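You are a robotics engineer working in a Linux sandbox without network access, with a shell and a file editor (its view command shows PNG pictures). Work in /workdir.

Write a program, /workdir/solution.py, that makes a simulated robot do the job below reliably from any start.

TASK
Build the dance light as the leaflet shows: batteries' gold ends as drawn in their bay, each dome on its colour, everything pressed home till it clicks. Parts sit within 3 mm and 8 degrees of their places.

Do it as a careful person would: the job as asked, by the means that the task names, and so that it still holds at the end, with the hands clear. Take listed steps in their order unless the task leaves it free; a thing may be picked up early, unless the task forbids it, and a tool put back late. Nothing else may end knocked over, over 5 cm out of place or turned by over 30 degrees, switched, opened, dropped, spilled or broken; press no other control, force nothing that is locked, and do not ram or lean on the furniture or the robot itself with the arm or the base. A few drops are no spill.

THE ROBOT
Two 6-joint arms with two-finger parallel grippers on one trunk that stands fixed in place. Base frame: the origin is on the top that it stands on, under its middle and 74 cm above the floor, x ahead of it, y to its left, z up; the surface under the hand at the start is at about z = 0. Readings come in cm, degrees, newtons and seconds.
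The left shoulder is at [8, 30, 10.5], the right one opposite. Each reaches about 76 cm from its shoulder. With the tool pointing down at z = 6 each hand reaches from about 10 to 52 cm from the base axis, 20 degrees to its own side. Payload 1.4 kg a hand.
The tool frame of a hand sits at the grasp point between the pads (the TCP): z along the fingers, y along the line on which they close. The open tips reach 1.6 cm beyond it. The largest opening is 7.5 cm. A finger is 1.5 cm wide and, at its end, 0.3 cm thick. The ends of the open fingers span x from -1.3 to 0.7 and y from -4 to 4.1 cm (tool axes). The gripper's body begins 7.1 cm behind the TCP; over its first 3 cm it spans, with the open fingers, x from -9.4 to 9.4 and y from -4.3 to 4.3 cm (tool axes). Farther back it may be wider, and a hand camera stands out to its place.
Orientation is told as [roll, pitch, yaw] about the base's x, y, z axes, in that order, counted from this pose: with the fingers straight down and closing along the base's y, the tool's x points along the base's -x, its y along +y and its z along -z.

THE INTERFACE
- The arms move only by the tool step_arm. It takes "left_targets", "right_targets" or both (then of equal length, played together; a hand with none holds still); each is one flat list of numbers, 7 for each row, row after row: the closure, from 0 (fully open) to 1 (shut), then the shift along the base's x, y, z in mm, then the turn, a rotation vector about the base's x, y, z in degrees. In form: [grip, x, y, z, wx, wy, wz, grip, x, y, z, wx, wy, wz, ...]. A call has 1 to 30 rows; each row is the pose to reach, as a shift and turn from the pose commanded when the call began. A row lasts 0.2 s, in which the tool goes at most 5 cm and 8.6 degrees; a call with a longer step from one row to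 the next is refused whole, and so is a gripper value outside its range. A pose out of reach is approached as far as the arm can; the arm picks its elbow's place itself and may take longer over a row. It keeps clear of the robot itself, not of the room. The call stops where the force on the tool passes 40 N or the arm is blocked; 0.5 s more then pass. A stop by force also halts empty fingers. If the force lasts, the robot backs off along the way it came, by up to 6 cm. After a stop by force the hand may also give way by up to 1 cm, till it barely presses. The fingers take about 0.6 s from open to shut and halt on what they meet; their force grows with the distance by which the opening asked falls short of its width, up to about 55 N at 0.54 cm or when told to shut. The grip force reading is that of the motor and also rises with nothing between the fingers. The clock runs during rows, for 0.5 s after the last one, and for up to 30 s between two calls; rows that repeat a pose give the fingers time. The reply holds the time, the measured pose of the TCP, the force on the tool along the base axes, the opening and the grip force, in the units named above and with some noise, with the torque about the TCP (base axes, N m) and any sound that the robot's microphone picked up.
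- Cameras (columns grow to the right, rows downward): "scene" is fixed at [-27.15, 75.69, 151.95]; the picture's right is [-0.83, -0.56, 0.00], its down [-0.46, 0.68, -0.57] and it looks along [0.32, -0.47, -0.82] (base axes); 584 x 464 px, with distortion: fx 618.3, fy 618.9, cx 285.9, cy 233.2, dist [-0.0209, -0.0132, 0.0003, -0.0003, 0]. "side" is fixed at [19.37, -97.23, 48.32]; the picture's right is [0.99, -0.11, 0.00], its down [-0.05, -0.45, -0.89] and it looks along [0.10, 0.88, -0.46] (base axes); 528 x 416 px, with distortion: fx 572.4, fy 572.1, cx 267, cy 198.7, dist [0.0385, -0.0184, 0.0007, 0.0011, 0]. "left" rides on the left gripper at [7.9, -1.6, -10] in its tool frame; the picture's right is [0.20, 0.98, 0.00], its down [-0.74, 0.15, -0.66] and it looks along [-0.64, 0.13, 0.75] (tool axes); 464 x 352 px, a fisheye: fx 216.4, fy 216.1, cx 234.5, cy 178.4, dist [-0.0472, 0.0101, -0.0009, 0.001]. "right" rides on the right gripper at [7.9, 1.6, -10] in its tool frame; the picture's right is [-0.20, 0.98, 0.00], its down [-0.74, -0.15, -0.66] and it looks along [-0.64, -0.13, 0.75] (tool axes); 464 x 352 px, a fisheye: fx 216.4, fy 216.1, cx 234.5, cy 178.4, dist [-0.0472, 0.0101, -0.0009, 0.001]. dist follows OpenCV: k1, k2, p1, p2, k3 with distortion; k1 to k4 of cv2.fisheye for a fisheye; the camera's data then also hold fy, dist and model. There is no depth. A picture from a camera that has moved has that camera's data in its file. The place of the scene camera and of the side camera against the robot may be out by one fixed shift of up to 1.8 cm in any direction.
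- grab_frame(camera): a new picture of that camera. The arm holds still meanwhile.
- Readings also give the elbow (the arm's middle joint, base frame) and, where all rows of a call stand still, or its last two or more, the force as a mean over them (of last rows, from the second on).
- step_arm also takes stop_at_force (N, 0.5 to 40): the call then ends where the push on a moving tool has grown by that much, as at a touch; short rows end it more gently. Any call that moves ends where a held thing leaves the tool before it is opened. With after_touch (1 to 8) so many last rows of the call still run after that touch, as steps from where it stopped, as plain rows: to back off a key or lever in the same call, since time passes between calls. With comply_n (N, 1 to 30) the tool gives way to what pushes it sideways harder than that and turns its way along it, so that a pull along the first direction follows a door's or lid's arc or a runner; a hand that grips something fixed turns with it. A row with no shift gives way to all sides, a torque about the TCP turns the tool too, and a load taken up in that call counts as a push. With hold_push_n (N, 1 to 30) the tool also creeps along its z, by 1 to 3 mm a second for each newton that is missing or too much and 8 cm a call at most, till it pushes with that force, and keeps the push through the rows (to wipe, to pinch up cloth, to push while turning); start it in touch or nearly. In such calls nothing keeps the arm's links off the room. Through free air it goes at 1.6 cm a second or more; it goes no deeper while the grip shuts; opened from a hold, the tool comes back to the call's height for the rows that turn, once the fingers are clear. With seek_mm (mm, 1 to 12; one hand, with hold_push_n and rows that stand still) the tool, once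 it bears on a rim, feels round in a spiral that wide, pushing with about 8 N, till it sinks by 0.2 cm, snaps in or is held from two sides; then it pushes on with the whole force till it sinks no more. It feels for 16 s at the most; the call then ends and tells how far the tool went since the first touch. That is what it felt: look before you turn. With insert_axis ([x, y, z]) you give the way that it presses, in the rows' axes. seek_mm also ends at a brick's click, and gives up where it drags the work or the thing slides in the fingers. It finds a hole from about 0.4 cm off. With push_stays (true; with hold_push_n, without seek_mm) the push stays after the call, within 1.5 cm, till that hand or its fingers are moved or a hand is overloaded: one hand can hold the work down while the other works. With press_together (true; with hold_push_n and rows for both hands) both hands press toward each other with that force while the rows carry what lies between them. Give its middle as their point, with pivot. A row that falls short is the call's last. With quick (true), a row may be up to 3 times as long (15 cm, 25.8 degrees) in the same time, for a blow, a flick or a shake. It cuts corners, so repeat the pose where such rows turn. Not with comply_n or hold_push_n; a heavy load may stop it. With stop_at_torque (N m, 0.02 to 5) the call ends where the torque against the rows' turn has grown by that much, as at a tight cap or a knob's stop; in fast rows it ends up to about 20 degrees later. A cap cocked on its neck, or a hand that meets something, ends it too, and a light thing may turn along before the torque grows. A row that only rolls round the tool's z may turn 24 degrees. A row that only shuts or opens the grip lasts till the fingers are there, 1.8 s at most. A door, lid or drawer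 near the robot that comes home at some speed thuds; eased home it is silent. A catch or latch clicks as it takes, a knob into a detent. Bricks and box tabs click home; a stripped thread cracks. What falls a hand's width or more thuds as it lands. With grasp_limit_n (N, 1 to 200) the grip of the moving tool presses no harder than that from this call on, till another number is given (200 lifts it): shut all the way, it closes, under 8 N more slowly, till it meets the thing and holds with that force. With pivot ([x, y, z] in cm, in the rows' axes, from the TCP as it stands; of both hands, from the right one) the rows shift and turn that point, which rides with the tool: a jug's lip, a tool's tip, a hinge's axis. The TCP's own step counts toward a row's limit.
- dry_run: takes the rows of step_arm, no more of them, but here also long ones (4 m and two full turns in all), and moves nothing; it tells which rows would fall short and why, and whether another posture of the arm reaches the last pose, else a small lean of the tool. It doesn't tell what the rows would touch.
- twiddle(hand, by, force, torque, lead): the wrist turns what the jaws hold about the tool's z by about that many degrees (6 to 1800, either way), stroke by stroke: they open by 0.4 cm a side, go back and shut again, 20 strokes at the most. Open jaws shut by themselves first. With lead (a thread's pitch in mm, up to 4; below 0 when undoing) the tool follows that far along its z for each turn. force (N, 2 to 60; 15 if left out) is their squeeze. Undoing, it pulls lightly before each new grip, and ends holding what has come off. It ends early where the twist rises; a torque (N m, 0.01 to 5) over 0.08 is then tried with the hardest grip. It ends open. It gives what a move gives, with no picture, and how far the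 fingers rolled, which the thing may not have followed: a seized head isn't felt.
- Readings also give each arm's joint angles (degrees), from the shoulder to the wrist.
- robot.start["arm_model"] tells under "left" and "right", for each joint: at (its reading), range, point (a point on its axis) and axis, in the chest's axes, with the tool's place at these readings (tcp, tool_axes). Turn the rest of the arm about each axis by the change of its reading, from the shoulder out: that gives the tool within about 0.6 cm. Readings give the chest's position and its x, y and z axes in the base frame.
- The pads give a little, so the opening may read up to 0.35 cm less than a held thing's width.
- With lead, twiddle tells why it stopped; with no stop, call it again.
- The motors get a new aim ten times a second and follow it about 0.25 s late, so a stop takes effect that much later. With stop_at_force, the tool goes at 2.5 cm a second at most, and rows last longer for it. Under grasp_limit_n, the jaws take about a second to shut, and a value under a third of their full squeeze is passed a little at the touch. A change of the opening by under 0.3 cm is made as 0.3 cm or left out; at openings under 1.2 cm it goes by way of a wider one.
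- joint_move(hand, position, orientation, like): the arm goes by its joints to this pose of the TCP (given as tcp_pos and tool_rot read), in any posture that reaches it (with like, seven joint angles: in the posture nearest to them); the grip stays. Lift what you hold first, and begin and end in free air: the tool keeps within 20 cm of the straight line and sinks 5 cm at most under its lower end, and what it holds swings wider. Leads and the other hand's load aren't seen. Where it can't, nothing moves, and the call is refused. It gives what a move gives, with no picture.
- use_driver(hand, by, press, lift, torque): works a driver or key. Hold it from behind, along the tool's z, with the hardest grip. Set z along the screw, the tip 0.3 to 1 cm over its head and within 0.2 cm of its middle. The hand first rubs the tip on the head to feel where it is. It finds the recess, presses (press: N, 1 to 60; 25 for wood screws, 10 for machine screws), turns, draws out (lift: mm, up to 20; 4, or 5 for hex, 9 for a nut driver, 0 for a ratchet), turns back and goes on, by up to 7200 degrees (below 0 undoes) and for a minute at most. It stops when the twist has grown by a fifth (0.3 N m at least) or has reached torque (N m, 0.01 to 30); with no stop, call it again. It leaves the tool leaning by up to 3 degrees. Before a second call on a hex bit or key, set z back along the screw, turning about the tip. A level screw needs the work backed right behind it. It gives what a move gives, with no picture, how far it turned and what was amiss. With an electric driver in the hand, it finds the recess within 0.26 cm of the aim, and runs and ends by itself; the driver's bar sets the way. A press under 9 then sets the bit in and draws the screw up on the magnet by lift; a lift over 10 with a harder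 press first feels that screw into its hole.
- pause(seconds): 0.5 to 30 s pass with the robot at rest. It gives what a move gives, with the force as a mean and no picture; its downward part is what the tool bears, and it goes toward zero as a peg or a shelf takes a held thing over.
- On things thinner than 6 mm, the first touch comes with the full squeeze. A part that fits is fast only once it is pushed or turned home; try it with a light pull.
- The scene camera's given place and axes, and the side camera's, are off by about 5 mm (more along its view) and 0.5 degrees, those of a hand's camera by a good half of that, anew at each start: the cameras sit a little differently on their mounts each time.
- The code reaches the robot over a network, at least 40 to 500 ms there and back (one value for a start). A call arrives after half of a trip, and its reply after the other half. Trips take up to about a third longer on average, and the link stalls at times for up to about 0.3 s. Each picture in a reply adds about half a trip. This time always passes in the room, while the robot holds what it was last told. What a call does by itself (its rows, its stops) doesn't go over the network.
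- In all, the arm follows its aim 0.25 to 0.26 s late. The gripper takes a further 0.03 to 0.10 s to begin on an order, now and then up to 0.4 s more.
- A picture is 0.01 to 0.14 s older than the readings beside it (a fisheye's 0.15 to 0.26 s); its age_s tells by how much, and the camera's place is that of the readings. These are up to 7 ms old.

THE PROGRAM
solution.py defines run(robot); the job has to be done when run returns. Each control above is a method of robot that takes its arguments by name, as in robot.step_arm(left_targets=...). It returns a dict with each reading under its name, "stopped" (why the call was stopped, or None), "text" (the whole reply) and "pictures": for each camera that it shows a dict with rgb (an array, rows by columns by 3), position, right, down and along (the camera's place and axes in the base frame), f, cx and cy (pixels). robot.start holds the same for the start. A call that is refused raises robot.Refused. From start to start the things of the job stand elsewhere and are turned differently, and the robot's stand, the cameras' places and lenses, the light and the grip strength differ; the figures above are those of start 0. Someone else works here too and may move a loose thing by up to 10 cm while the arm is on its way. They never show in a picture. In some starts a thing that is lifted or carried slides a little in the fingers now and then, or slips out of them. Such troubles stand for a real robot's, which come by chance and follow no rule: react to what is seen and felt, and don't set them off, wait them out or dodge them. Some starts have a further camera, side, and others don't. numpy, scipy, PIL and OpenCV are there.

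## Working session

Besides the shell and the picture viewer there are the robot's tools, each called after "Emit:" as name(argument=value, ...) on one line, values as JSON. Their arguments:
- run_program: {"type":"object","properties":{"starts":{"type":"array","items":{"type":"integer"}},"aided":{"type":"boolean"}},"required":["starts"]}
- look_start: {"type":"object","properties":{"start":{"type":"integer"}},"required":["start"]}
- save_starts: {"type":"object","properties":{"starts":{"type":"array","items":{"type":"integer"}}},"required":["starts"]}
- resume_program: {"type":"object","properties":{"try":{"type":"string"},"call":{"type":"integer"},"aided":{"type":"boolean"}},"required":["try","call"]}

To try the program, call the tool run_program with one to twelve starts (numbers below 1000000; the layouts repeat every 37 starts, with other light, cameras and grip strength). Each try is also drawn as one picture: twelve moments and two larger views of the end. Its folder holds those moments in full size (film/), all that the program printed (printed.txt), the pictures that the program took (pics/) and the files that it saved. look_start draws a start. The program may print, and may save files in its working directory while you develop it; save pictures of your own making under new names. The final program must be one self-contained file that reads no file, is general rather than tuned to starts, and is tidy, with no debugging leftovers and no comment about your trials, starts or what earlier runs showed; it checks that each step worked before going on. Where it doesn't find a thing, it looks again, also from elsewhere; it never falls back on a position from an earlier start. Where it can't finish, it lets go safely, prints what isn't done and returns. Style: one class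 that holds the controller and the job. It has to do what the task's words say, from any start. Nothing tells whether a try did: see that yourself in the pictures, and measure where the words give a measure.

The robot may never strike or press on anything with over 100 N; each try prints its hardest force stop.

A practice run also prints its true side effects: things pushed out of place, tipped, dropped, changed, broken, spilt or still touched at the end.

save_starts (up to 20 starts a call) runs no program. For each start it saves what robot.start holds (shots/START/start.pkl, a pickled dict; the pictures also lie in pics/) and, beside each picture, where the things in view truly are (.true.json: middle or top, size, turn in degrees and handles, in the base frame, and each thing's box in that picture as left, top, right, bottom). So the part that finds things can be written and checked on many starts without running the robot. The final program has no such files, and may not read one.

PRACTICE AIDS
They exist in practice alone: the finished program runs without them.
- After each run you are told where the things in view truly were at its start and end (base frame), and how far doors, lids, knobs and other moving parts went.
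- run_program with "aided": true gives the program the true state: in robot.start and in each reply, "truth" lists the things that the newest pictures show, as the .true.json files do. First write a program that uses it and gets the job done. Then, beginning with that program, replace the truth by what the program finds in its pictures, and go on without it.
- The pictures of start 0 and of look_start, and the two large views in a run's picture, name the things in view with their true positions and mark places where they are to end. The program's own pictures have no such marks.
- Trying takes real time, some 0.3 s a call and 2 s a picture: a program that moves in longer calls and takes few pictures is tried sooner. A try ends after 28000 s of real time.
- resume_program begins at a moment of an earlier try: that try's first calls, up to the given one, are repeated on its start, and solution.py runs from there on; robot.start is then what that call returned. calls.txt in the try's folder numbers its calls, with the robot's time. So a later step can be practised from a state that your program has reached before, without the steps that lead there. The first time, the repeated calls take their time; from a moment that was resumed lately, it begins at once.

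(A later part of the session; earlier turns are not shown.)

```bash
cd /workdir && cat src/m_plan.py src/p_job.py dev.py
```

```text
    # ---- planning

    def place_of(self, part):
        for arm in self.arms:
            if arm.held is part:
                return self.tool(arm) @ part.grasp
        return self.kit @ part.seat if part.built else part.pose

    def rate(self, arm, part, tools, width, goal=None):
        """How good each pose of the tool is for taking or leaving a part, or for pressing it home at a goal."""
        shape, tools = tools.shape[:-2], tools.reshape(-1, 4, 4)
        score = np.full(len(tools), -np.inf)
        slant = angle_between(tools[:, :3, :3] @ arm.seat[:3, 3], Z)
        able = np.flatnonzero((tools[:, 2, 2] < 0.35) & (np.abs(tools[:, 2, 1]) < 0.55) & ((slant < 62) | (goal is None)))
        q = self.postures(arm, tools[able])
        able, q = able[joint_margin(q) > 2], q[joint_margin(q) > 2]
        margin = np.minimum(joint_margin(q), joint_margin(self.postures(arm, shift(0, 0, HOVER) @ tools[able])))
        if len(able):
            gap = self.gap(arm, q, min(width, OPENING), ignore=part, load=False)
            ease = roominess(gap) + np.minimum(margin, 12) / 6 - 8 * np.abs(tools[able, 2, 1])
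            ease -= np.maximum(65 - q[:, 2], 0) / (20 if goal is None else 7)
            if goal is not None:
                wound = wind_up(arm.side, q, goal[:3, 3], 22)
                ease -= np.abs(wound).max(1) / 12 + np.maximum(np.abs(wound).max(1) - MOST_WIND_UP, 0) / 2
                ease -= np.maximum(slant[able] - 40, 0) / 8 + 20 * (joint_margin(q + wound) < 0)
            score[able] = np.where((gap > -0.25) & (margin > 1), ease, -np.inf)
        return score.reshape(shape)

    def options(self, arm, part, pose, holds, grip, home=False):
        """For each way to hold the part at a pose, the best pose of the tool and its score."""
        level = pose if part.kind == 'cover' else frame(pose[:3, 3], pose[:3, 2])
        tools = level @ spins(part.kind) @ holds[:, None]
        scores = self.rate(arm, part, tools, grip.width + RELEASE_GAP if home else grip.opening, pose if home else None)
        return tools[np.arange(len(holds)), scores.argmax(1)], scores.max(1)

    def ends(self, part, pose, arms, home=False):
        """The options of each arm and grip for one end of a part's way."""
        return {(arm.name, k): self.options(arm, part, pose, grip.holds, grip, home)
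                for arm in arms for k, grip in enumerate(grips(part.kind)) if grip.firm or not home}

    def carry(self, part, starts, finishes):
        """The best way to carry a part in one grasp, from the options at both ends."""
        plans = []
        for name, k in sorted(starts.keys() & finishes.keys()):
            grip, (takes, taking), (leaves, leaving) = grips(part.kind)[k], starts[name, k], finishes[name, k]
            best = (taking + leaving + grip.merit).argmax()
            plans.append(Record(arm=self.arms[name == 'right'], grip=grip, height=grip.heights[best], rest=None,
                                take=takes[best], leave=leaves[best], taking=taking[best],
                                score=taking[best] + leaving[best] + grip.merit[best]))
        return max(plans, key=lambda plan: plan.score)

    def free_spots(self, part):
        """Places with room all round on the table or a mat."""
        places = np.stack(combinations(np.arange(12, 48, 2.0), np.arange(-50, 51, 2.0)), 1)
        spots = np.c_[places, ground(self.room, places)]
        size = 6.5 if part.kind in ('ball', 'cover', 'spindle') else 4.5
        around = spots[:, None] + np.vstack([circle(size, 0, 12), circle(size / 2, 0, 7), circle(0, 0, 1)])
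        even = (ground(self.room, around) == spots[:, 2:]) & (at_cells(mean_over(self.room.open, (9, 9)), around) > 0.7)
        return spots[even.all(1) & (clearance(around + 0.5 * Z, 0.0, self.solids(self.arms[0], part)) > 0.45)]

    def rests(self, part, homes):
        """Poses in which to put a part down, with how well it can be carried home from each; the best first."""
        kind, spots, rests = KINDS[part.kind], self.random.permutation(self.free_spots(part))[:50], []
        ways = [resting_poses(part.kind, 30)[len(kind.stands):]]
        ways += [shift(0, 0, kind.foot) @ turn(2, np.arange(0, 180, 30))] if kind.foot is not None else []
        for resting in ways if len(spots) else ():
            poses = (shift(spots)[:, None] @ resting).reshape(-1, 4, 4)
            worth = np.full(len(poses), -np.inf)
            for (name, k), (_, leaving) in homes.items():
                arm, grip = self.arms[name == 'right'], grips(part.kind)[k]
                holds, balls = turn(2, [0, 180]) @ grip.holds[:, None], hand_balls(arm.side, grip.opening)
                over_table = (apply(resting[0] @ holds, balls[:, :3])[..., 2] - balls[:, 3]).min(2).max(1)
                hope = leaving + grip.merit + roominess(over_table)
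                order = np.argsort(-hope)
                usable = order[np.sort(np.unique(grip.leans[order], return_index=True)[1])][:10]
                scores = self.rate(arm, part, poses[:, None, None] @ holds[usable], grip.opening).max(2)
                worth = np.maximum(worth, (scores + (leaving + grip.merit)[usable]).max(1))
            rests += [rest for rest in zip(worth, poses) if np.isfinite(rest[0])]
        return sorted(rests, key=lambda rest: -rest[0])

    def plan(self, part, arms):
        """How to carry a part home, or else to a rest from where that is easier."""
        starts, homes = self.ends(part, part.pose, arms), self.ends(part, self.kit @ part.seat, self.arms, True)
        best = self.carry(part, starts, homes)
        ideal = max((leaving + grips(part.kind)[k].merit).max() for (_, k), (_, leaving) in homes.items())
        if best.score < ideal + 4 - RELAY_COST:
            rests = self.rests(part, homes)
            for worth, pose in rests[:8] + rests[8:300:12]:
                if worth - RELAY_COST > best.score + 0.3:
                    plan = self.carry(part, starts, self.ends(part, pose, arms))
                    if np.isfinite(plan.score):
                        plan.rest, plan.score = pose, min(plan.score + 1 - min(plan.taking, 0), worth) - RELAY_COST
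                        best = max(best, plan, key=lambda plan: plan.score)
        if not np.isfinite(best.score):
            best.arm = min(arms, key=lambda arm: -arm.side * part.pose[1, 3])
        return best

    def easiest(self, steps):
        """Of the steps that may come next and the loose parts for them, the pair that is easiest to do."""
        pairs = [(step, part) for step in steps for part in self.like(step) if not part.built]
        if len(pairs) < 2:
            return pairs[0] if pairs else None
        starts = {id(part): part for _, part in pairs}
        starts = {key: self.ends(part, part.pose, self.arms) for key, part in starts.items()}
        homes = {id(step): self.ends(step, self.kit @ step.seat, self.arms, True) for step in steps}
        return max(pairs, key=lambda pair: max(self.carry(pair[1], starts[id(pair[1])], homes[id(pair[0])]).score, -9)
                   - 3 * pair[0].attempts)
    # ---- the job

    def get_ready(self):
        for arm in self.arms:
            self.follow(arm, [PARKED])
        for arm in self.arms:
            self.calibrate(arm)

    def battery_seats(self):
        """The poses of the batteries, as they are drawn on the floor of their bay."""
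        arm, sides = self.arms[int(apply(self.kit, BAY)[1] < 0)], np.zeros(2)
        for reach in (22, 25, 28) * 2:
            for view in self.tour(arm, list(self.viewpoints(arm, apply(self.kit, BAY), reach, 25, 3000)[:1])):
                if self.sight_kit(arm, view) is not None:
                    sides += [gold_side(view, self.kit, seat) for seat in BATTERY_SEATS]
            self.note('gold', sides)
            if np.abs(sides).min() > 0.2:
                return [frame([BAY[0], seat, 2.1], side * Y) for seat, side in zip(BATTERY_SEATS, sides)]
        raise Setback('the drawing in the battery bay cannot be made out')

    def recover(self):
        """Frees the hands after a setback and takes the arms out of the way."""
        for arm in self.arms:
            if arm.held:
                self.set_grip(arm, 0)
                if self.is_held(arm):
                    self.put_aside(arm)
                else:
                    self.parts = [part for part in self.parts if part is not arm.held]
                    self.let_go(arm)
        for arm in sorted(self.arms, key=lambda arm: -np.abs(arm.q - PARKED).max()):
            self.park(arm)

    def persist(self, action, *arguments):
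        """Tries an action till it has worked."""
        for attempt in range(ATTEMPTS):
            try:
                if attempt:
                    self.recover()
                return action(*arguments)
            except (Setback, self.robot.Refused) as setback:
                print('Setback: %s' % setback)
        raise Setback('gave up')

    def do_one(self, steps):
        """Does one of the steps that may come next."""
        steps = [step for step in steps if not step.done]
        if not steps:
            return
        if len([part for part in self.parts if part.kind == steps[0].kind and not part.built]) < len(steps):
            self.take_stock()
        pair = self.easiest(steps)
        if pair is None:
            raise Setback('no %s is to be found' % steps[0].kind)
        step, part = pair
        self.note('=====', step.kind, step.colour, step.seat[:3, 3], part.pose[:3, 3])
        step.attempts, part.seat = step.attempts + 1, step.seat
        try:
            self.build_in(part)
        finally:
            step.done = part.built

    def prepare(self):
        self.persist(self.get_ready)
        self.persist(self.take_stock)
        for step, seat in zip(self.stages[0], self.persist(self.battery_seats)):
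            step.seat = seat

    def build(self):
        """Does the steps of the leaflet in their order; within a stage the order is free."""
        try:
            self.prepare()
            for steps in self.stages:
                while not all(step.done for step in steps):
                    self.persist(self.do_one, steps)
        except Setback:
            pass
        self.stand_clear()
        left = [' '.join(filter(None, (step.colour, step.kind))) for steps in self.stages for step in steps if not step.done]
        print('Not done: ' + ', '.join(left) if left else 'The dance light is built.')

    def stand_clear(self):
        """Ends with empty hands, away from the work."""
        try:
            self.persist(self.recover)
        except Setback:
            for arm in self.arms:
                self.set_grip(arm, OPENING)


def run(robot):
    DanceLight(robot).build()
"""development harness: logs all calls, prints notes"""
import sys, pickle, time, traceback
sys.path.insert(0,'/workdir')
import core
from core import *
np.set_printoptions(precision=2,suppress=True,linewidth=200)
class Spy:
    def __init__(s,r):
        s._r=r; s.start=r.start; s.Refused=r.Refused; s.n=0; s.truth=r.start.get('truth'); s.f=open('calls.pkl','wb')
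    def __getattr__(s,name):
        def call(**k):
            o=getattr(s._r,name)(**k); s.n+=1
            if o.get('truth'): s.truth=o['truth']
            pickle.dump((s.n,name,k,{a:b for a,b in o.items() if a!='pictures'}),s.f); s.f.flush()
            return o
        return call
class Dev(DanceLight):
    def __init__(s,robot):
        core.print=s.say
        s.vf=open('views.pkl','wb'); s.nv=0; s.tag=''; s.t0=time.time()
        super().__init__(Spy(robot))
    def note(s,*w):
        if not hasattr(s,'lf'): s.lf=open('log.txt','w')
        if w[0]=='kit':
            if abs(w[2][:3]).max()<.25 and s.robot.n>45: return
            w=(w[0],w[1],w[2],w[4])
        if w[0]=='stock': w=('stock',' '.join(f'{c or k}:{f}@{p[0]:.0f},{p[1]:.0f}' for k,c,f,p in w[1]))
        print(f"[{s.robot.n} {s.reply['time']:.0f}s]",*[(round(float(x),2) if isinstance(x,(float,np.floating)) else x) for x in w],flush=True,file=s.lf)
    def say(s,t):
        s.note(t); s.said=getattr(s,'said',0)+1
        if s.said<5 or not t.startswith('Setback'): print(f'[{s.robot.n}]',t[:110])
    def look(s,arm):
        v=super().look(arm); v.n=s.nv; s.nv+=1
        pickle.dump(dict(vars(v),arm=arm.name,q=arm.q,seat=arm.seat,width=arm.width,tag=s.tag,call=s.robot.n,state=s.state.copy(),truth=s.robot.truth,
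            held=arm.held and dict(vars(arm.held))),s.vf); s.vf.flush()
        return v
    only=None; resume=None
    def prepare(s):
        if s.resume:
            run,n=s.resume; import glob
            vars(s).update(pickle.load(open(glob.glob(f'/workdir/runs/{run}*')[0]+f'/snap{n}.pkl','rb'))); s.read(s.robot.start)
            for a in s.arms: vars(a).setdefault('greys',np.ones((1,3)))
        else: super().prepare()
        if s.only: s.stages=[st for st in s.stages if st[0].kind in s.only]
    def do_one(s,steps):
        pickle.dump({k:v for k,v in vars(s).items() if k not in('robot','lf','vf','reply','t0','nv')}|{'arms':[Record(**{**vars(a),'lens':Record(**{k:v for k,v in vars(a.lens).items() if k not in('looks','edges')})}) for a in s.arms]},open(f'snap{s.robot.n}.pkl','wb'))
        super().do_one(steps)
    def show(s,arm,*w):
        o=s.reply; T=s.tool(arm)
        s.note(*w,arm.name[0],'p',T[:3,3],'F',arm.force,'T',np.array(o[arm.name+'_torque']),'w',arm.width,o[arm.name+'_grip_force'],'cmd-q',arm.command-arm.motors,o['stopped'] or '')
    def save_state(s):
        pickle.dump((s.state,s.covariance,[(a.seat,a.slack,a.command,a.play,a.grip) for a in s.arms],s.robot.n),open('state.pkl','wb'))
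    def load_state(s,run):
        s.state,s.covariance,A,n=pickle.load(open(f'/workdir/runs/{run}/state.pkl','rb'))
        for a,x in zip(s.arms,A): a.seat,a.slack,a.command,a.play,a.grip=x; a.q=a.motors-a.slack
def stream(path):
    out=[]
    with open(path,'rb') as f:
        while True:
            try: out.append(pickle.load(f))
            except (EOFError,pickle.UnpicklingError): return out
def views(run):
    import glob
    return [Record(**{'plain':True,'cast':np.ones(3,np.float32),**d}) for d in stream(sorted(glob.glob(f"/workdir/runs/{run}*"))[0]+'/views.pkl')]
def calls(run):
    import glob
    return stream(sorted(glob.glob(f"/workdir/runs/{run}*"))[0]+'/calls.pkl')
def startup(d,gauge=True):
    for a in d.arms: d.follow(a,[PARKED])
    d.state[34:]=30,3,0
    if gauge:
        b=[t for t in d.robot.truth if 'base' in t['name']][0]
        K=shift(*b['centre'][:2],0)@turn(2,b['yaw']); d.state[34:]=*apply(K,HUB)[:2],b['yaw']; d.covariance[34:,34:]=np.diag([.03,.03,.3])**2
    d.room=[box(shift(63,5,15),(15,60,15)),box(shift(30,3,4),(25,55,5))]
    for a in d.arms:
        Q=d.viewpoints(a,[30,3,4],30); d.travel(a,Q[np.abs(Q-a.q).max(1).argmin()])
        d.sight_kit(a,d.look(a)); d.calibrate(a); d.travel(a,PARKED)
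def room0(d,dx=0,dy=0):
    d.ground=lambda p: np.where((abs(p[...,0]-35.75-dx)<14.75)&((abs(p[...,1]-19.5-dy)<10.5)|(abs(p[...,1]+33.5-dy)<10.5)),.8,0.)
    d.room=[box(shift(35.75+dx,19.5+dy,.4),(14.75,10.5,.4)),box(shift(35.75+dx,-33.5+dy,.4),(14.75,10.5,.4)),
            box(shift(53+dx,-3+dy,0)@turn(1,25)@shift(3,0,15),(3.5,21,16)),box(shift(48+dx,52+dy,5.5),(17,14,6)),box(shift(80+dx,0,20),(4,80,30))]
def closeup(d,a,P,reach,slant,n=1,tag='',gap=1.5):
    """n views at about that slant, spread in azimuth"""
    Q=np.vstack([d.viewpoints(a,P,reach,slant+8,4000,gap) for k in range(3)])
    C=(d.tool(a,Q)@a.seat)[:,:3,3]-P; s=angle_between(C,Z); k=s>slant-8; Q=Q[k]; C=C[k]
    if not len(Q): d.note('no view',tag); return
    ch=[np.abs(Q-a.q).max(1).argmin()]
    while len(ch)<n: ch.append(angle_between(C[:,None],C[ch]).min(1).argmax())
    for i in ch:
        d.tag=tag; d.travel(a,Q[i]); d.look(a)
def face(v,P,half=2.5,k=50,up=Z):
    """perspective view centred on P, plane through P square to the ray, k px/cm"""
    P=np.asarray(P,float); r=unit(P-v.pose[:3,3]); u=unit(up-r*(up@r)); x=np.cross(r,u)
    hx,hy=(half,half) if np.isscalar(half) else half
    a,b=np.meshgrid(np.arange(-hx,hx,1/k),np.arange(hy,-hy,-1/k))
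    return cv2.remap(v.rgb,project(v,P+a[...,None]*x+b[...,None]*u).astype(np.float32),None,cv2.INTER_CUBIC)
def plane(v,T,hx,hy,k=50):
    """picture on the x-y plane of pose T"""
    a,b=np.meshgrid(np.arange(-hx,hx,1/k),np.arange(hy,-hy,-1/k))
    return cv2.remap(v.rgb,project(v,T[:3,3]+a[...,None]*T[:3,0]+b[...,None]*T[:3,1]).astype(np.float32),None,cv2.INTER_CUBIC)
def ticks(im,k=50,g=1.0):
    im=(255*(im/255.)**g).astype(np.uint8); h,w=im.shape[:2]
    for i in range(-20,21):
        for j in range(-20,21):
            x,y=w//2+int(i*k),h//2+int(j*k)
            if 0<=x<w and 0<=y<h: cv2.circle(im,(x,y),2 if i==j==0 else 1,(255,0,255),-1)
    return im
def truth_parts(d,T=None):
    """parts from the truth (start 0 has the three unlisted ones added)"""
    T=T or json.load(open('/workdir/shots/0/pics/000_scene.true.json'))['things']; P=[]
    for t in T:
        n=t['name']; c=np.array(t['centre'],float); y=t['yaw']
        if 'base' in n: continue
        kind='cover' if 'cover' in n else 'battery' if 'battery' in n else 'bulb' if 'bulb' in n else 'dome' if 'dome' in n else 'knob' if 'wheel' in n else n
        if kind=='battery': pose=frame(c,turn(2,y)[:3,1])
        elif kind=='cover': pose=shift(c-[0,0,.9])@turn(2,y)
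        else: pose=frame(c,Z if t['tilt']<45 else turn(2,y)[:3,0])@shift(0,0,{'bulb':-.9,'dome':-1.7,'knob':-.9}[kind])
        P.append(Record(kind=kind,colour=n.split()[0] if kind=='dome' else None,pose=pose,built=False,seat=None,grasp=None))
    for kind,c in (('knob',(35.75,-44.1,.8)),('spindle',(38.1,-34.12,2.0)),('ball',(44.57,-29.1,5.3))):
        P.append(Record(kind=kind,colour=None,pose=shift(c),built=False,seat=None,grasp=None))
    return P
def overlay(v,parts,k=3):
    im=cv2.resize(v.rgb,None,fx=k,fy=k,interpolation=cv2.INTER_CUBIC)
    for kind,pose in parts:
        for u in project(v,apply(pose,skin(kind,24))): cv2.circle(im,tuple(int(x) for x in np.round((u+.5)*k-.5)),1,(255,0,255),-1)
    return im
import json
```

```bash
cd /workdir && cat src/n_handle.py
```

```text
    # ---- handling a part

    def inspect(self, arm, part):
        """Looks closely at a loose part, from as many sides as it takes to be sure how it lies."""
        middle, views = middle_of(part.kind, part.pose), []
        reach = 22 if part.kind in ('ball', 'cover') else 16
        choices = np.vstack([self.viewpoints(arm, middle, reach + more, 48, 2000, 1.5) for more in (0, 5, 11)])
        sights = (self.tool(arm, choices) @ arm.seat)[:, :3, 3] - middle
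        cost, apart, fit = 2 * angle_between(sights, Z) + 10 * norm(sights), np.full(len(choices), 45.0), -1
        for _ in range(min(5, len(choices))):
            best = (cost + np.abs(choices - arm.q).max(1) - 7 * np.minimum(apart, 35 + 5 * len(views))).argmin()
            apart = np.minimum(apart, angle_between(sights, sights[best]))
            views += self.tour(arm, [choices[best]])
            if len(views) >= 2 + (part.kind in ('knob', 'ball', 'spindle')):
                pose, fit, lead = locate_closely(views, part, levels_near(self.room, middle))
                self.note('inspect', len(views), middle_of(part.kind, pose) - middle, pose[:3, 2], fit, lead)
                if fit > KINDS[part.kind].least + 0.2 and lead > 0.1 or fit < KINDS[part.kind].least - 0.15 or len(views) > 3:
                    break
        if fit < KINDS[part.kind].least:
            self.mistakes.append(part)
            self.parts = [other for other in self.parts if other is not part]
            raise Setback('the %s is not where it was seen' % part.kind)
        part.pose = pose

    def resight(self, views, part, pose, axes, spread, sways=(0,)):
        """Where a part is, and how well it fits there, going by pictures that are all taken from about one side."""
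        poses = axes @ turn(1, np.array(sways)) @ invert(axes) @ pose
        rough = scan(views, part, poses, 0.6, 0.08, middle_of(part.kind, pose) - views[-1].pose[:3, 3], 0.15)[0]
        pose = refine(views, part.kind, rough, rough @ invert(pose) @ axes, spread, (0.15, 0.1, 0.1))
        return pose, match(views, part.kind, pose)

    def pick(self, part, plan):
        arm, middle = plan.arm, middle_of(part.kind, part.pose)
        self.set_grip(arm, plan.grip.opening)
        self.travel(arm, self.postures(arm, shift(0, 0, HOVER) @ plan.take))
        view = mask_hand(self.look(arm), arm.width + 0.2, 0)
        pose, fit = self.resight([view], part, part.pose, shift(middle), [0.15, 0.15, 0.1, 0.5, 0.5, 1.5])
        self.note('hover', middle_of(part.kind, pose) - middle, fit, looks_right([view], part, pose))
        if fit + looks_right([view], part, pose) < -0.05:
            raise Setback('the %s is no longer under the hand' % part.kind)
        take = plan.take
        if fit > 0.35 + 0.1 * (part.kind == 'ball'):
            take, part.pose = pose @ invert(part.pose) @ take, pose
        self.glide(arm, shift(0, 0, 0.7) @ take)
        self.glide(arm, take, 0.25)
        self.settle(arm, take, FINGER_TIP * Z, [0.13, 0.13, 0.16], 3)
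        self.set_grip(arm, 0, grasp_limit_n=GRIP_FORCE if plan.grip.firm else NIP_FORCE)
        grasp = invert(self.tool(arm)) @ part.pose
        pinch = apply(grasp, plan.height * Z)
        arm.held, part.grip, part.pinch, part.grasp = part, plan.grip, pinch * [1, 0, 1], shift(0, -pinch[1], 0) @ grasp
        self.note('shut', arm.width, pinch)
        if not self.is_held(arm):
            self.let_go(arm)
            raise Setback('the fingers missed the %s' % part.kind)

    def lift(self, arm):
        self.glide(arm, shift(0, 0, 1) @ self.tool(arm), 0.4)
        self.glide(arm, shift(0, 0, HOVER - 0.5) @ self.tool(arm))

    def is_held(self, arm):
        grip = arm.held.grip
        return grip.play[0] < arm.width - grip.width < grip.play[1]

    def see_held(self, arm, views, sways=(0,)):
        """Learns from pictures how the part sits in the fingers."""
        part, tool = arm.held, self.tool(arm)
        if not self.is_held(arm):
            raise Setback('the %s has slipped' % part.kind)
        views = [mask_hand(view, arm.width + 0.3, 0) for view in views]
        for view in views:
            view.pose, view.plain = tool @ invert(view.tool) @ view.pose, False
        before = tool @ part.grasp
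        pose, fit = self.resight(views, part, before, tool @ shift(part.pinch), [0.1, 0.1, 0.1, 0.7, 1.5, 0.7], sways)
        part.grasp = invert(tool) @ pose
        self.note('held', apply(pose, KINDS[part.kind].nose * Z) - apply(before, KINDS[part.kind].nose * Z),
                  angle_between(pose[:3, 2], before[:3, 2]), fit, arm.width)

    def see_ball(self, arm, goal):
        """Learns how the ball hangs over the spindle, with the other hand's camera looking on from the side."""
        other, spindle = self.other(arm), self.like(Record(kind='spindle', colour=None))[0]
        if is_parked(other):
            target = goal[:3, 3] - 2 * Z
            choices = np.vstack([self.viewpoints(other, target, reach, 88, 5000) for reach in (20, 24, 28, 33)])
            sights = (self.tool(other, choices) @ other.seat)[:, :3, 3] - target
            cost = 2 * np.abs(angle_between(sights, Z) - 78) - 90 * np.abs(unit(sights) @ self.tool(arm)[:3, 1]) + 2 * norm(sights)
            view = next((view for q in choices[np.argsort(cost)[:4]] for view in self.tour(other, [q])), None)
            if view is None:
                return
        else:
            view = self.look(other)
        place = goal @ invert(arm.held.seat) @ spindle.seat
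        seen, fit = self.resight([view], spindle, place, place, [0.1, 0.1, 0.1, 0.05, 0.05, 0.05])
        self.note('spindle', (seen - place)[:3, 3], fit, view.pose[:3, 3] - goal[:3, 3], self.tool(arm)[:3, 1])
        if fit > 0.3:
            view.pose = place @ invert(seen) @ view.pose
        view.field, view.tool = view.free, self.tool(arm)
        self.see_held(arm, [self.look(arm), view], np.arange(-26, 27, 2))

    def holding_at(self, arm, goal, like):
        """The tool's pose, near another, that puts the held part at a goal."""
        part = arm.held
        return nearest_twin(part.kind, goal, like @ part.grasp) @ invert(part.grasp)

    def bring_over(self, arm, leave):
        """Holds the part over its seat and looks at both; gives the seat's pose and the tool's pose there."""
        part, checked = arm.held, False
        for _ in range(4):
            goal = self.kit @ part.seat
            above = shift(0, 0, KINDS[part.kind].clear + 1.5) @ self.holding_at(arm, goal, leave)
            aside = shift(2.5 * unit(self.kit[:3, :3] @ (HUB - part.seat[:3, 3] + 0.1 * X) * [1, 1, 0]) + 1.5 * Z) @ above
            q = self.postures(arm, np.array([aside, shift(0, 0, 1.5) @ above, above]))
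            q = q[joint_margin(q) > 0]
            if not len(q):
                raise NoWay('the place of the %s is out of reach' % part.kind)
            self.travel(arm, q[np.minimum(self.gap(arm, q), 1.0).argmax()])
            self.forget_kit(0.05, 0.15)
            views = [self.look(arm)]
            kit = self.sight_kit(arm, views[0])
            if kit is None and not checked:
                self.find_base(arm)
                checked = True
            elif norm((self.kit @ part.seat - goal)[:3, 3]) < 1:
                self.glide(arm, above)
                views.append(self.look(arm))
                kit = next(kit for kit in (self.sight_kit(arm, views[1]), kit, self.kit) if kit is not None)
                self.see_held(arm, views)
                goal = kit @ part.seat
                if part.kind == 'ball':
                    self.see_ball(arm, goal)
                tool = self.holding_at(arm, goal, leave)
                if joint_margin(self.postures(arm, tool)) > -1:
                    return goal, tool
            (leave,), (score,) = self.options(arm, part, self.kit @ part.seat, invert(part.grasp)[None], part.grip, True)
            if not score > -3:
                break
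        raise Setback('the %s cannot be brought over its place in this grasp' % part.kind)

    def press_home(self, arm, point, forces):
        """Presses the held part down where it is, harder and harder till it clicks, and eases off again."""
        tool = self.tool(arm)
        for force in forces:
            if not self.clicked:
                self.press(arm, tool, point, force)
                self.note('press', force, (self.tool(arm) - tool)[:3, 3], arm.force, self.clicked, self.reply['stopped'])
        self.press(arm, shift(0, 0, -0.1) @ tool, point, 0)

    def peck(self, arm, goal, tool):
        """Feels for the hole, always where it most likely is, and presses there; True once the part sits in it."""
        part, kind = arm.held, KINDS[arm.held.kind]
        nose, mouth = apply(part.grasp, kind.nose * Z), apply(goal, kind.nose * Z)
        swings = part.kind == 'ball'  # it is held so far from its nose that a touch may turn it in the fingers
        steps = np.arange(-0.72, 0.73, 0.04)
        holes = np.stack(combinations(steps, steps, steps[::2]), 1).reshape(len(steps) ** 2, -1, 3)
        sight = unit(apply(tool, arm.seat[:3, 3]) - mouth)
        doubt = ((0.08 + 0.012 * norm(nose - part.pinch)) ** 2 * np.eye(3) + 0.17 ** 2 * np.outer(sight, sight)
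                 + 0.08 ** 2 * np.outer(Z, Z))
        # How likely it is that the hole is at each place and depth, and that this grasp can make the part click, or cannot.
        belief = np.multiply.outer([0.9, 0.1], (1 + (holes @ np.linalg.inv(doubt) * holes).sum(-1) / 4) ** -3.5)
        places, depths = holes[:, 0] * [1, 1, 0], holes[0, :, 2]
        nearness = np.exp(-(norm(places[:, None] - places) / kind.catch) ** 2 / 2)
        bias, presses, self.clicked = np.zeros(3), 0, False

        def miss():
            return apply(self.tool(arm), nose) - mouth

        def likely(height):
            return (1 + (height / 0.1) ** 2 / 3) ** -2
        self.glide(arm, shift(0, 0, kind.clear + 0.4) @ tool, 0.4)
        for count in range(14):
            sought = belief[int(belief[1].sum() > 0.7 * belief.sum())]
            aim = places[(nearness @ sought.sum(1)).argmax()] + Z * np.average(depths, weights=sought.sum(0))
            if count:
                self.glide(arm, shift(miss() * [1, 1, 0] + (aim[2] + kind.rim + 0.35) * Z) @ tool, 0.3)
                if swings:
                    self.see_ball(arm, goal)
                    nose, tool = apply(part.grasp, kind.nose * Z), self.holding_at(arm, goal, tool)
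            seated = shift(aim - bias) @ tool
            hover = shift(0, 0, kind.rim + (0.3 if count else 0.45)) @ seated
            self.glide(arm, hover, 0.3)
            self.settle(arm, hover, nose, [0.08, 0.08, 0.27], 2)
            way = self.line(arm, shift(0, 0, kind.rim - 0.2) @ seated)
            for height in (kind.rim / 2, 0) if swings else (0,):
                self.press(arm, shift(0, 0, height) @ seated, mouth, 2, way)
                touch, way = miss(), ()
                if touch[2] > aim[2] + height + 0.3:
                    break
            bias += 0.5 * (touch - aim) * [1, 1, 0]
            inside = 0.9 * np.exp(-(norm(places - touch * [1, 1, 0]) / (1.2 * kind.catch)) ** 3)[:, None]
            sunk = belief * inside * likely(touch[2] - depths - 0.08)
            stuck = belief * (1 - inside) * (likely(touch[2] - depths - kind.rim + 0.08) + 0.003)
            chance = sunk[0].sum() / (sunk + stuck).sum()
            self.note('peck', aim, touch, arm.force[2], chance, sunk[1].sum() / (sunk + stuck).sum())
            if not self.clicked and (touch[2] < -0.9 or not self.is_held(arm)):
                break
            if chance > 0.12 or self.clicked:
                self.press_home(arm, mouth, (18, 25) if chance > 0.4 else (18,))
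                sunk[0] *= 0.03 if chance > 0.4 else 0.2
                presses += 1
            if self.clicked:
                return True
            if swings and touch[2] < aim[2] + 0.4:
                self.see_ball(arm, goal)
                if norm((self.place_of(part) - goal)[:3, 3]) < 0.55:
                    return True
            elif sunk.sum() > 0.9 * (sunk + stuck).sum():
                return True
            belief = (sunk + stuck) / (sunk + stuck).sum()
            if presses > 3:
                break
        self.glide(arm, shift(miss() * [1, 1, 0] + (kind.clear + 1.5) * Z) @ tool, 0.5)
        return False

    def regrasp(self, arm):
        """Lets go of a part that sits in its hole and takes it again in the grasp that is best for pressing."""
        part = arm.held
        self.let_go(arm)
        homes = self.ends(part, self.kit @ part.seat, self.arms, True)
        plan = self.carry(part, homes, homes)
        part.pose, plan.take = shift(0, 0, 0.3) @ self.kit @ part.seat, shift(0, 0, 0.3) @ plan.take
        self.note('regrasp', plan.arm.name, plan.take[:3, 2], plan.score)
        self.pick(part, plan)
        return plan

    def insert(self, part, plan):
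        for _ in range(3):
            if self.peck(plan.arm, *self.bring_over(plan.arm, plan.leave)) and not self.clicked:
                plan = self.regrasp(plan.arm)
                self.press_home(plan.arm, part.pose[:3, 3], (18, 26))
                if not self.clicked:
                    self.lift(plan.arm)
            if self.clicked:
                part.built = True
                return self.let_go(plan.arm)
        raise Setback('the %s did not click home' % part.kind)

    def lay_down(self, arm, rest, leave):
        part = arm.held
        tool, middle = self.holding_at(arm, rest, leave), middle_of(part.kind, rest)
        self.travel(arm, self.postures(arm, shift(0, 0, HOVER) @ tool))
        self.glide(arm, shift(0, 0, 0.5) @ tool)
        self.press(arm, tool, middle, 2)
        self.press(arm, self.tool(arm), middle, 0)
        part.pose = shift((self.tool(arm) - tool)[:3, 3] * [1, 1, 0]) @ rest
        self.let_go(arm)

    def put_aside(self, arm):
        """Lays down what the hand holds, where it can well be taken again."""
        part = arm.held
        rests = [rest for _, rest in self.rests(part, self.ends(part, self.kit @ part.seat, self.arms, True))[:300]]
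        as_held = shift(0, 0, -(skin(part.kind, 8) @ (self.tool(arm) @ part.grasp)[2, :3]).min())
        as_held[:3, :3] = (self.tool(arm) @ part.grasp)[:3, :3]
        for count, rest in enumerate(2 * (rests + list(shift(self.free_spots(part)) @ as_held))):
            (leave,), (score,) = self.options(arm, part, rest, invert(part.grasp)[None], part.grip)
            if score > 2 - count / 50:
                return self.lay_down(arm, rest, leave)
        raise Setback('there is no place for the %s' % part.kind)

    def let_go(self, arm):
        self.set_grip(arm, arm.held.grip.width + RELEASE_GAP)
        arm.held = None
        self.lift(arm)

    def build_in(self, part):
        """Brings a loose part home, by way of a better place on the table if need be."""
        for _ in range(4):
            arm, pose = self.plan(part, self.arms).arm, part.pose
            self.inspect(arm, part)
            plan = self.plan(part, self.arms if angle_between(pose[:3, 2], part.pose[:3, 2]) > 40 else [arm])
            if plan.arm is not arm:
                continue
            if not np.isfinite(plan.score):
                raise Setback('there is no way to take the %s' % part.kind)
            self.note('plan', plan.arm.name, plan.rest is None or plan.rest[:3, 3], plan.score, plan.grip.width, plan.take[:3, 2], plan.leave[:3, 2],
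                      self.postures(plan.arm, plan.leave))
            self.pick(part, plan)
            self.lift(plan.arm)
            if plan.rest is None:
                return self.insert(part, plan)
            self.lay_down(plan.arm, plan.rest, plan.leave)
        raise Setback('the %s could not be brought into a good grasp' % part.kind)
```

```bash
cd /workdir && cat src/d_partvision.py; cat mk.py lg.py
```

```text
# ---------------------------------------------------------------- seeing the parts

TINTS = np.array([[0.58, 1.0, 0.6], [0.58, -1.0, 0.6], [0.58, 0, -1.2]], np.float32)


def looks(view):
    """For each thing that a pixel may show, the pixels that look like it."""
    if not hasattr(view, 'looks'):
        rgb = balanced(view) + 1
        grey = (view.free > 0) & (np.ptp(rgb, axis=2) < 0.15 * rgb.max(2)) & (rgb.max(2) > 60)
        cast = np.median(rgb[grey], 0) if grey.any() else np.full(3, 100)
        rgb /= cast * np.clip(1, *np.array([0.9, 1.4]) * rgb[view.free > 0].mean() / cast.mean())
        hue, saturation, value = np.moveaxis(cv2.cvtColor(rgb, cv2.COLOR_RGB2HSV), -1, 0)
        around = cv2.morphologyEx(value, cv2.MORPH_OPEN, np.ones((25, 25), np.uint8))
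        contrast = np.abs(value - cv2.GaussianBlur(value, (0, 0), 2)) / (value + 0.3)

        def tinted(low, high, least, most):
            return (hue > low) & (hue < high) & (saturation > least) & (saturation < most)
        masks = dict(colour_masks(view, 0.38), mat=tinted(150, 198, 0.16, 0.55), tub=tinted(198, 230, 0.16, 0.55),
                     wood=tinted(15, 55, 0.22, 0.6) & (value > 0.8), gold=tinted(25, 58, 0.45, 1),
                     table=(saturation < 0.1) & (value > 0.5), paper=(saturation < 0.2) & (value > 1.15),
                     grey=saturation < 0.2, white=(saturation < 0.33) & (value > np.clip(1.3 * around, 0.9, 1.15)),
                     pale=np.clip(2.5 * (value - np.maximum(around, 0.75) - 0.15), 0, 1) * (saturation < 0.33),
                     glitter=np.clip(20 * contrast - 0.3, 0, 1) * (saturation < 0.5))
        view.looks = {name: np.uint8(mask * 255.0) for name, mask in masks.items()}
    return view.looks


def look_at(view, name, pixels):
    """From 0 to 1: how much the pixels have the named look."""
    return sample(looks(view)[name], pixels) * np.float32(1 / 255)


def edge_field(view):
    """For each pixel the doubled direction of its edge, as a vector that grows to length one with the contrast."""
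    if not hasattr(view, 'edges'):
        tints = cv2.GaussianBlur(view.rgb.astype(np.float32), (0, 0), 1.0) @ TINTS
        across, down = cv2.Sobel(tints, -1, 1, 0, ksize=1), cv2.Sobel(tints, -1, 0, 1, ksize=1)
        xx, yy, xy = (across * across).sum(2), (down * down).sum(2), (across * down).sum(2)
        view.grain = np.percentile((xx + yy)[view.free > 0], 35)
        field = np.dstack([xx - yy, 2 * xy]) / (xx + yy + 5 * view.grain + 30)[..., None]
        view.edges = np.round(field * 10000).astype(np.int16)
    return view.edges


def edge_match(view, pixels, normals):
    """From -1 to 1: how well the picture's edges run along an outline."""
    field = sample(edge_field(view), pixels) / 10000
    x, y = normals[..., 0], normals[..., 1]
    return field[..., 0] * (x * x - y * y) + field[..., 1] * 2 * x * y


def outline(view, kind, pose, spacing=0.16):
    """A part's outline in a picture: points in the part's axes, their pixels, and the outward normals there."""
    eye = frame(view.pose[:3, 3], pose[:3, 3] - view.pose[:3, 3])
    to_eye = invert(eye) @ pose
    hulls = []
    for piece in pieces(kind):
        local = apply(to_eye, piece)
        flat = (local[:, :2] / local[:, 2:] * to_eye[2, 3]).astype(np.float32)
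        order = cv2.convexHull(flat, returnPoints=False)[:, 0]
        order = np.r_[order, order[0]]
        hulls.append((piece[order], flat[order]))
    points, tangents, counts, lens = [], [], [], apply(invert(pose), view.pose[:3, 3])
    for index, (corners, flat) in enumerate(hulls):
        run = np.r_[0, np.cumsum(norm(np.diff(flat, axis=0)) + 1e-6)]
        marks = np.linspace(0, run[-1], int(np.clip(run[-1] / spacing, 8, 70 if kind == 'ball' else 110)), endpoint=False) + 0.03
        side = np.minimum(np.searchsorted(run, marks) - 1, len(run) - 2)
        share = ((marks - run[side]) / np.diff(run)[side])[:, None]
        spots, keep = flat[side] + share * np.diff(flat, axis=0)[side], np.ones(len(marks), bool)
        for other, (_, rim) in enumerate(hulls[:3] if kind == 'ball' else hulls):
            if kind == 'ball' and index > 2:  # the flat ends of its stub and its socket show against the ball too
                keep &= lens[2] / corners[0, 2] > 1.8
            elif other != index and kind != 'cover':
                along = unit(np.diff(rim, axis=0))
                away = spots[:, None] - rim[:-1]
                keep &= (away[..., 0] * along[:, 1] - away[..., 1] * along[:, 0]).max(1) > 0.06
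        step = np.diff(corners, axis=0)[side]
        counts.append(len(marks))
        points.append((corners[side] + share * step)[keep])
        tangents.append(unit(step)[keep])
    bright = (np.arange(sum(map(len, points))) < len(points[0])) & (kind == 'bulb')
    points, tangents = np.vstack(points), np.vstack(tangents)
    if kind == 'bulb' and lens[2] < 0:  # its underside is dark metal, so the white ends at the near rim
        mirror = np.eye(3) - 2 * np.outer(*[unit(lens * [1, 1, 0])] * 2)
        under = bright & (points[:, 2] < 1e-6)
        points[under], tangents[under] = points[under] @ mirror, tangents[under] @ mirror
    pixels = project(view, apply(pose, points))
    normals = unit(project(view, apply(pose, points + 0.01 * tangents)) - pixels)[:, ::-1] * [1, -1]
    seen = is_free(view, pixels)
    bright &= view.plain and eye[2, 2] < -0.5
    return Record(points=points[seen], pixels=pixels[seen], normals=normals[seen], bright=bright[seen],
                  share=seen.mean(), length=counts[0] * seen.mean())


def matches(views, kind, pose, shifts):
    """How well a part explains the edges in the pictures, at each of some small shifts from a pose."""
    total, weight = np.zeros(len(shifts)), 0.05
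    for view in views:
        rim = outline(view, kind, pose)
        if len(rim.points):
            middle = middle_of(kind, pose)
            pixels = rim.pixels + (project(view, middle + shifts) - project(view, middle))[:, None]
            fit = edge_match(view, pixels, rim.normals)
            if rim.bright.any():
                inner, outer = (sample(view.rgb, pixels + k * rim.normals)[..., 0] + 15.0 for k in (-1.3, 1.3))
                fit = np.where(rim.bright, np.minimum(fit, np.tanh(4 * np.log(inner / outer))), fit)
            total += rim.share * (fit - 0.3).sum(1) / rim.length
            weight += rim.share
    return 0.3 * weight / (weight + 0.1) + total / weight


def match(views, kind, pose):
    return matches(views, kind, pose, np.zeros((1, 3)))[0]


def scan(views, part, poses, reach, step, normal=Z, caution=0.04):
    """The poses, each shifted across the normal by up to reach to where it fits best; the best first."""
    steps = step * np.arange(-(reach // step), reach // step + 1)
    shifts = apply(frame(np.zeros(3), normal), np.stack(combinations(steps, steps, [0]), 1))
    found = []
    for pose in poses:
        fit = matches(views, part.kind, pose, shifts) - caution * norm(shifts) / reach
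        pose = shift(shifts[fit.argmax()]) @ pose
        found.append((fit.max() + looks_right(views, part, pose), pose))
    return [pose for _, pose in sorted(found, key=lambda item: -item[0])]


def colour_steps(view, rim, reach):
    """Where across an outline the colour changes most, and by how much against the picture's grain."""
    steps = np.arange(-reach - 1, reach + 1.01, 0.25)
    line = rim.pixels[:, None] + steps[:, None] * rim.normals[:, None]
    sideways = rim.normals[:, None, ::-1] * [1, -1]
    profile = sum(sample(view.rgb, line + k * sideways).astype(np.float32) for k in (-1, 0, 1)) @ TINTS / 3
    change = gaussian_filter1d(profile, 3, axis=1, order=1, mode='nearest')
    change = 8 * norm(change) * ~(rim.bright[:, None] & (change[..., 0] > 0))
    edge_field(view)
    change /= np.sqrt(view.grain + 6)
    favour = np.log(change + 0.1) - 0.35 * (steps / reach) ** 2
    peaks = (change[:, 4:-4] >= change[:, 3:-5]) & (change[:, 4:-4] >= change[:, 5:-3])
    peak = np.where(peaks, favour[:, 4:-4], -9).argmax(1) + 4
    before, top, after = (change[np.arange(len(peak)), peak + k] for k in (-1, 0, 1))
    offsets = steps[peak] + 0.25 * np.clip((before - after) / (2 * (before - 2 * top + after) - 1e-9), -1, 1)
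    return offsets, top * peaks.any(1)


def refine(views, kind, pose, axes, spread, reaches=(0.3, 0.15, 0.1)):
    """Fits a part's outline to the pictures. It may shift and turn along the given axes by about the given spread."""
    change, rest = np.zeros(6), invert(axes) @ pose
    for search in reaches:
        pose = axes @ twist(change) @ rest
        nudged = np.array([axes @ twist(change + 1e-3 * e) @ rest for e in np.eye(6)])
        normal, right = np.diag(1 / np.square(spread)), -change / np.square(spread)
        for view in views:
            rim = outline(view, kind, pose)
            if len(rim.points) < 6:
                continue
            reach = max(1.5, round(2 * search * view.focal[0] / norm(pose[:3, 3] - view.pose[:3, 3])) / 2)
            offsets, strength = colour_steps(view, rim, reach)
            slope = 1e3 * ((project(view, apply(nudged, rim.points)) - rim.pixels) * rim.normals).sum(-1).T
            slope = np.c_[slope, np.ones(len(slope))]
            weight = np.clip(strength / 3 - 0.6, 0, 1) / np.where((kind == 'ball') & (norm(rim.points) < 4), 1.1, 0.6) ** 2
            leeway = np.r_[0.07, 0.07, 0.07, 0.3, 0.3, 0.3, 0.3]
            step = np.zeros(7)
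            for _ in range(3):
                trust = weight / (1 + ((offsets - slope @ step) / (0.3 * reach)) ** 2)
                mine, pull = slope.T @ (slope * trust[:, None]), slope.T @ (trust * offsets)
                step = np.linalg.solve(mine + np.diag(1 / np.r_[0.3, 0.3, 0.3, 10, 10, 10, 0.3] ** 2), pull)
            soften = np.linalg.inv(np.eye(7) + mine * leeway ** 2)
            normal, right = normal + (soften @ mine)[:6, :6], right + (soften @ pull)[:6]
        change = change + np.linalg.solve(normal, right)
    return axes @ twist(change) @ rest


def swatch(views, pose, radius, height):
    """The mean colour of a band round a part."""
    total, weight = np.full(3, 1e-3), 1e-5
    for view in views:
        eye = apply(invert(pose), view.pose[:3, 3])
        angle = np.radians(heading(eye) + np.array([-30, 0, 30]))
        pixels = project(view, apply(pose, np.c_[radius * np.cos(angle), radius * np.sin(angle), np.full(3, height)]))
        shares = is_free(view, pixels) * (1.01 - unit(eye)[2] ** 2)
        total, weight = total + shares @ sample(view.rgb, pixels), weight + shares.sum()
    return total / weight


def warmth(colour):
    return ((colour[0] + colour[1]) / 2 - colour[2]) / (colour.max() + 10)


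def hole_below(views, pose):
    """Above zero if the lower end of the knob shows a dark hole and the upper end none."""
    total = 0
    for view in views:
        facing = unit(view.pose[:3, 3] - pose[:3, 3]) @ pose[:3, 2]
        face = np.vstack([circle(radius, 1.8 * (facing > 0), 8) for radius in (0.15, 0.7)])
        pixels = project(view, apply(pose, face))
        if is_free(view, pixels).all():
            middle, rim = sample(view.rgb, pixels).reshape(2, -1).mean(1) + 10
            total -= facing * (0.88 - middle / rim)
    return total


def looks_right(views, part, pose):
    """A mark, about zero if all is well, for how the part's colours and its two ends suit the pose."""
    wrong, count = 0, 1e-3
    for view in views:
        across = KINDS[part.kind].width * unit(np.cross(pose[:3, 2], view.pose[:3, 3] - pose[:3, 3]))
        for look, height in KINDS[part.kind].coat:
            pixels = project(view, apply(pose, height * Z) + np.outer([-0.25, 0, 0.25], across))
            free = is_free(view, pixels)
            wrong, count = wrong + free @ (1 - look_at(view, look or part.colour, pixels)), count + free.sum()
    mark = -0.6 * wrong / count
    if part.kind == 'bulb':
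        mark += 0.15 * np.tanh(12 * (warmth(swatch(views, pose, 0.6, 1.5)) - warmth(swatch(views, pose, 0.7, 0.5))))
    if part.kind == 'knob':
        mark += 0.15 * np.tanh(5 * hole_below(views, pose) - 10 * max(abs(warmth(swatch(views, pose, 1.0, 0.9))) - 0.06, 0))
    return mark


def merit_of(views, part, pose):
    return match(views, part.kind, pose) + looks_right(views, part, pose)


def locate(views, part, place, levels, reach, step, tips=(0,)):
    """Finds how a part rests on one of the levels near a place.

    Gives the pose, how well it fits, and by how much that is better than with the part turned quite otherwise.
    """
    kind, rivals = part.kind, []
    poses = (shift(*place[:2], levels)[:, None] @ resting_poses(kind, step, tips)).reshape(-1, 4, 4)
    for pose in scan(views, part, poses, reach, max(0.12, reach / 12)):
        if len(rivals) < 4 and all(angle_between(pose[:3, 2], other[:3, 2]) + 60 * abs(pose[2, 3] - other[2, 3]) > 40
                                   for other in rivals):
            rivals.append(pose)
    poses = [refine(views, kind, pose, shift(middle_of(kind, pose)), [0.2, 0.2, 0.1, 0.5, 0.5, 10], (0.2, 0.15, 0.1))
             for pose in rivals]
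    merits = np.array([merit_of(views, part, pose) for pose in poses])
    pose = poses[merits.argmax()]
    others = angle_between(np.array(poses)[:, :3, 2], pose[:3, 2]) > 50
    return pose, merits.max(), merits.max() - merits[others].max(initial=0)


def locate_closely(views, part, levels):
    """As locate, near where the part is thought to be; it may also lean on something."""
    kind, place = part.kind, middle_of(part.kind, part.pose)
    pose, fit, lead = locate(views, part, place, levels, 1.2, 15)
    if fit < 0.7 and kind in ('bulb', 'dome', 'battery', 'ball'):
        tips = np.arange(-90, 31, 15) if kind == 'ball' else (-24, 24)
        pose, fit, lead = max((pose, fit, lead), locate(views, part, place, levels, 1.2, 20, tips),
                              key=lambda found: found[1] - 0.06 * (found[0] is not pose))
    leaning = refine(views, kind, pose, shift(middle_of(kind, pose)), [0.3, 0.3, 0.3, 12, 12, 12], (0.3, 0.2, 0.15, 0.1))
    gain = merit_of(views, part, leaning) - fit
    return (leaning, fit + gain, lead) if gain > 0.06 else (pose, fit, lead)
"""solution.py = core + dev harness, self-contained. usage: mk.py [only kinds comma] """
import sys,re
exec(open('/workdir/build.py').read())
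core=open('/workdir/core.py').read(); dev=open('/workdir/dev.py').read()
dev=dev[dev.index('np.set_printoptions'):dev.index('def stream')].replace('core.print=s.say',"globals()['print']=s.say")
dev=re.sub(r'(?<![\w.\'])print\(','builtins.print(',dev)
extra=sys.argv[1] if len(sys.argv)>1 else 'pass'
open('/workdir/solution.py','w').write(core[:core.index('def run(robot)')]+'import builtins,pickle,time\n'+dev+f'def run(robot):\n    d=Dev(robot); {extra}\n    d.build()\n')
import sys,re,glob
run=glob.glob(f'/workdir/runs/{sys.argv[1]}')[0]; a=int(sys.argv[2]) if len(sys.argv)>2 else 0; b=int(sys.argv[3]) if len(sys.argv)>3 else 99999
skip=sys.argv[4].split(',') if len(sys.argv)>4 else []
for l in open(run+'/log.txt'):
    m=re.match(r'\[(\d+) \d+s\] (\S+)',l)
    if m and a<=int(m.group(1))<=b and m.group(2) not in skip:
        l=re.sub(r' +',' ',l.rstrip()).replace('[ ','[').replace(' ]',']').replace(' None',''); l=re.sub(r'(?<![0-9])0\.(?=[0-9])','.',l)
        print(re.sub(r' \d+s\]',']',l)[:int(sys.argv[5]) if len(sys.argv)>5 else 150])
```

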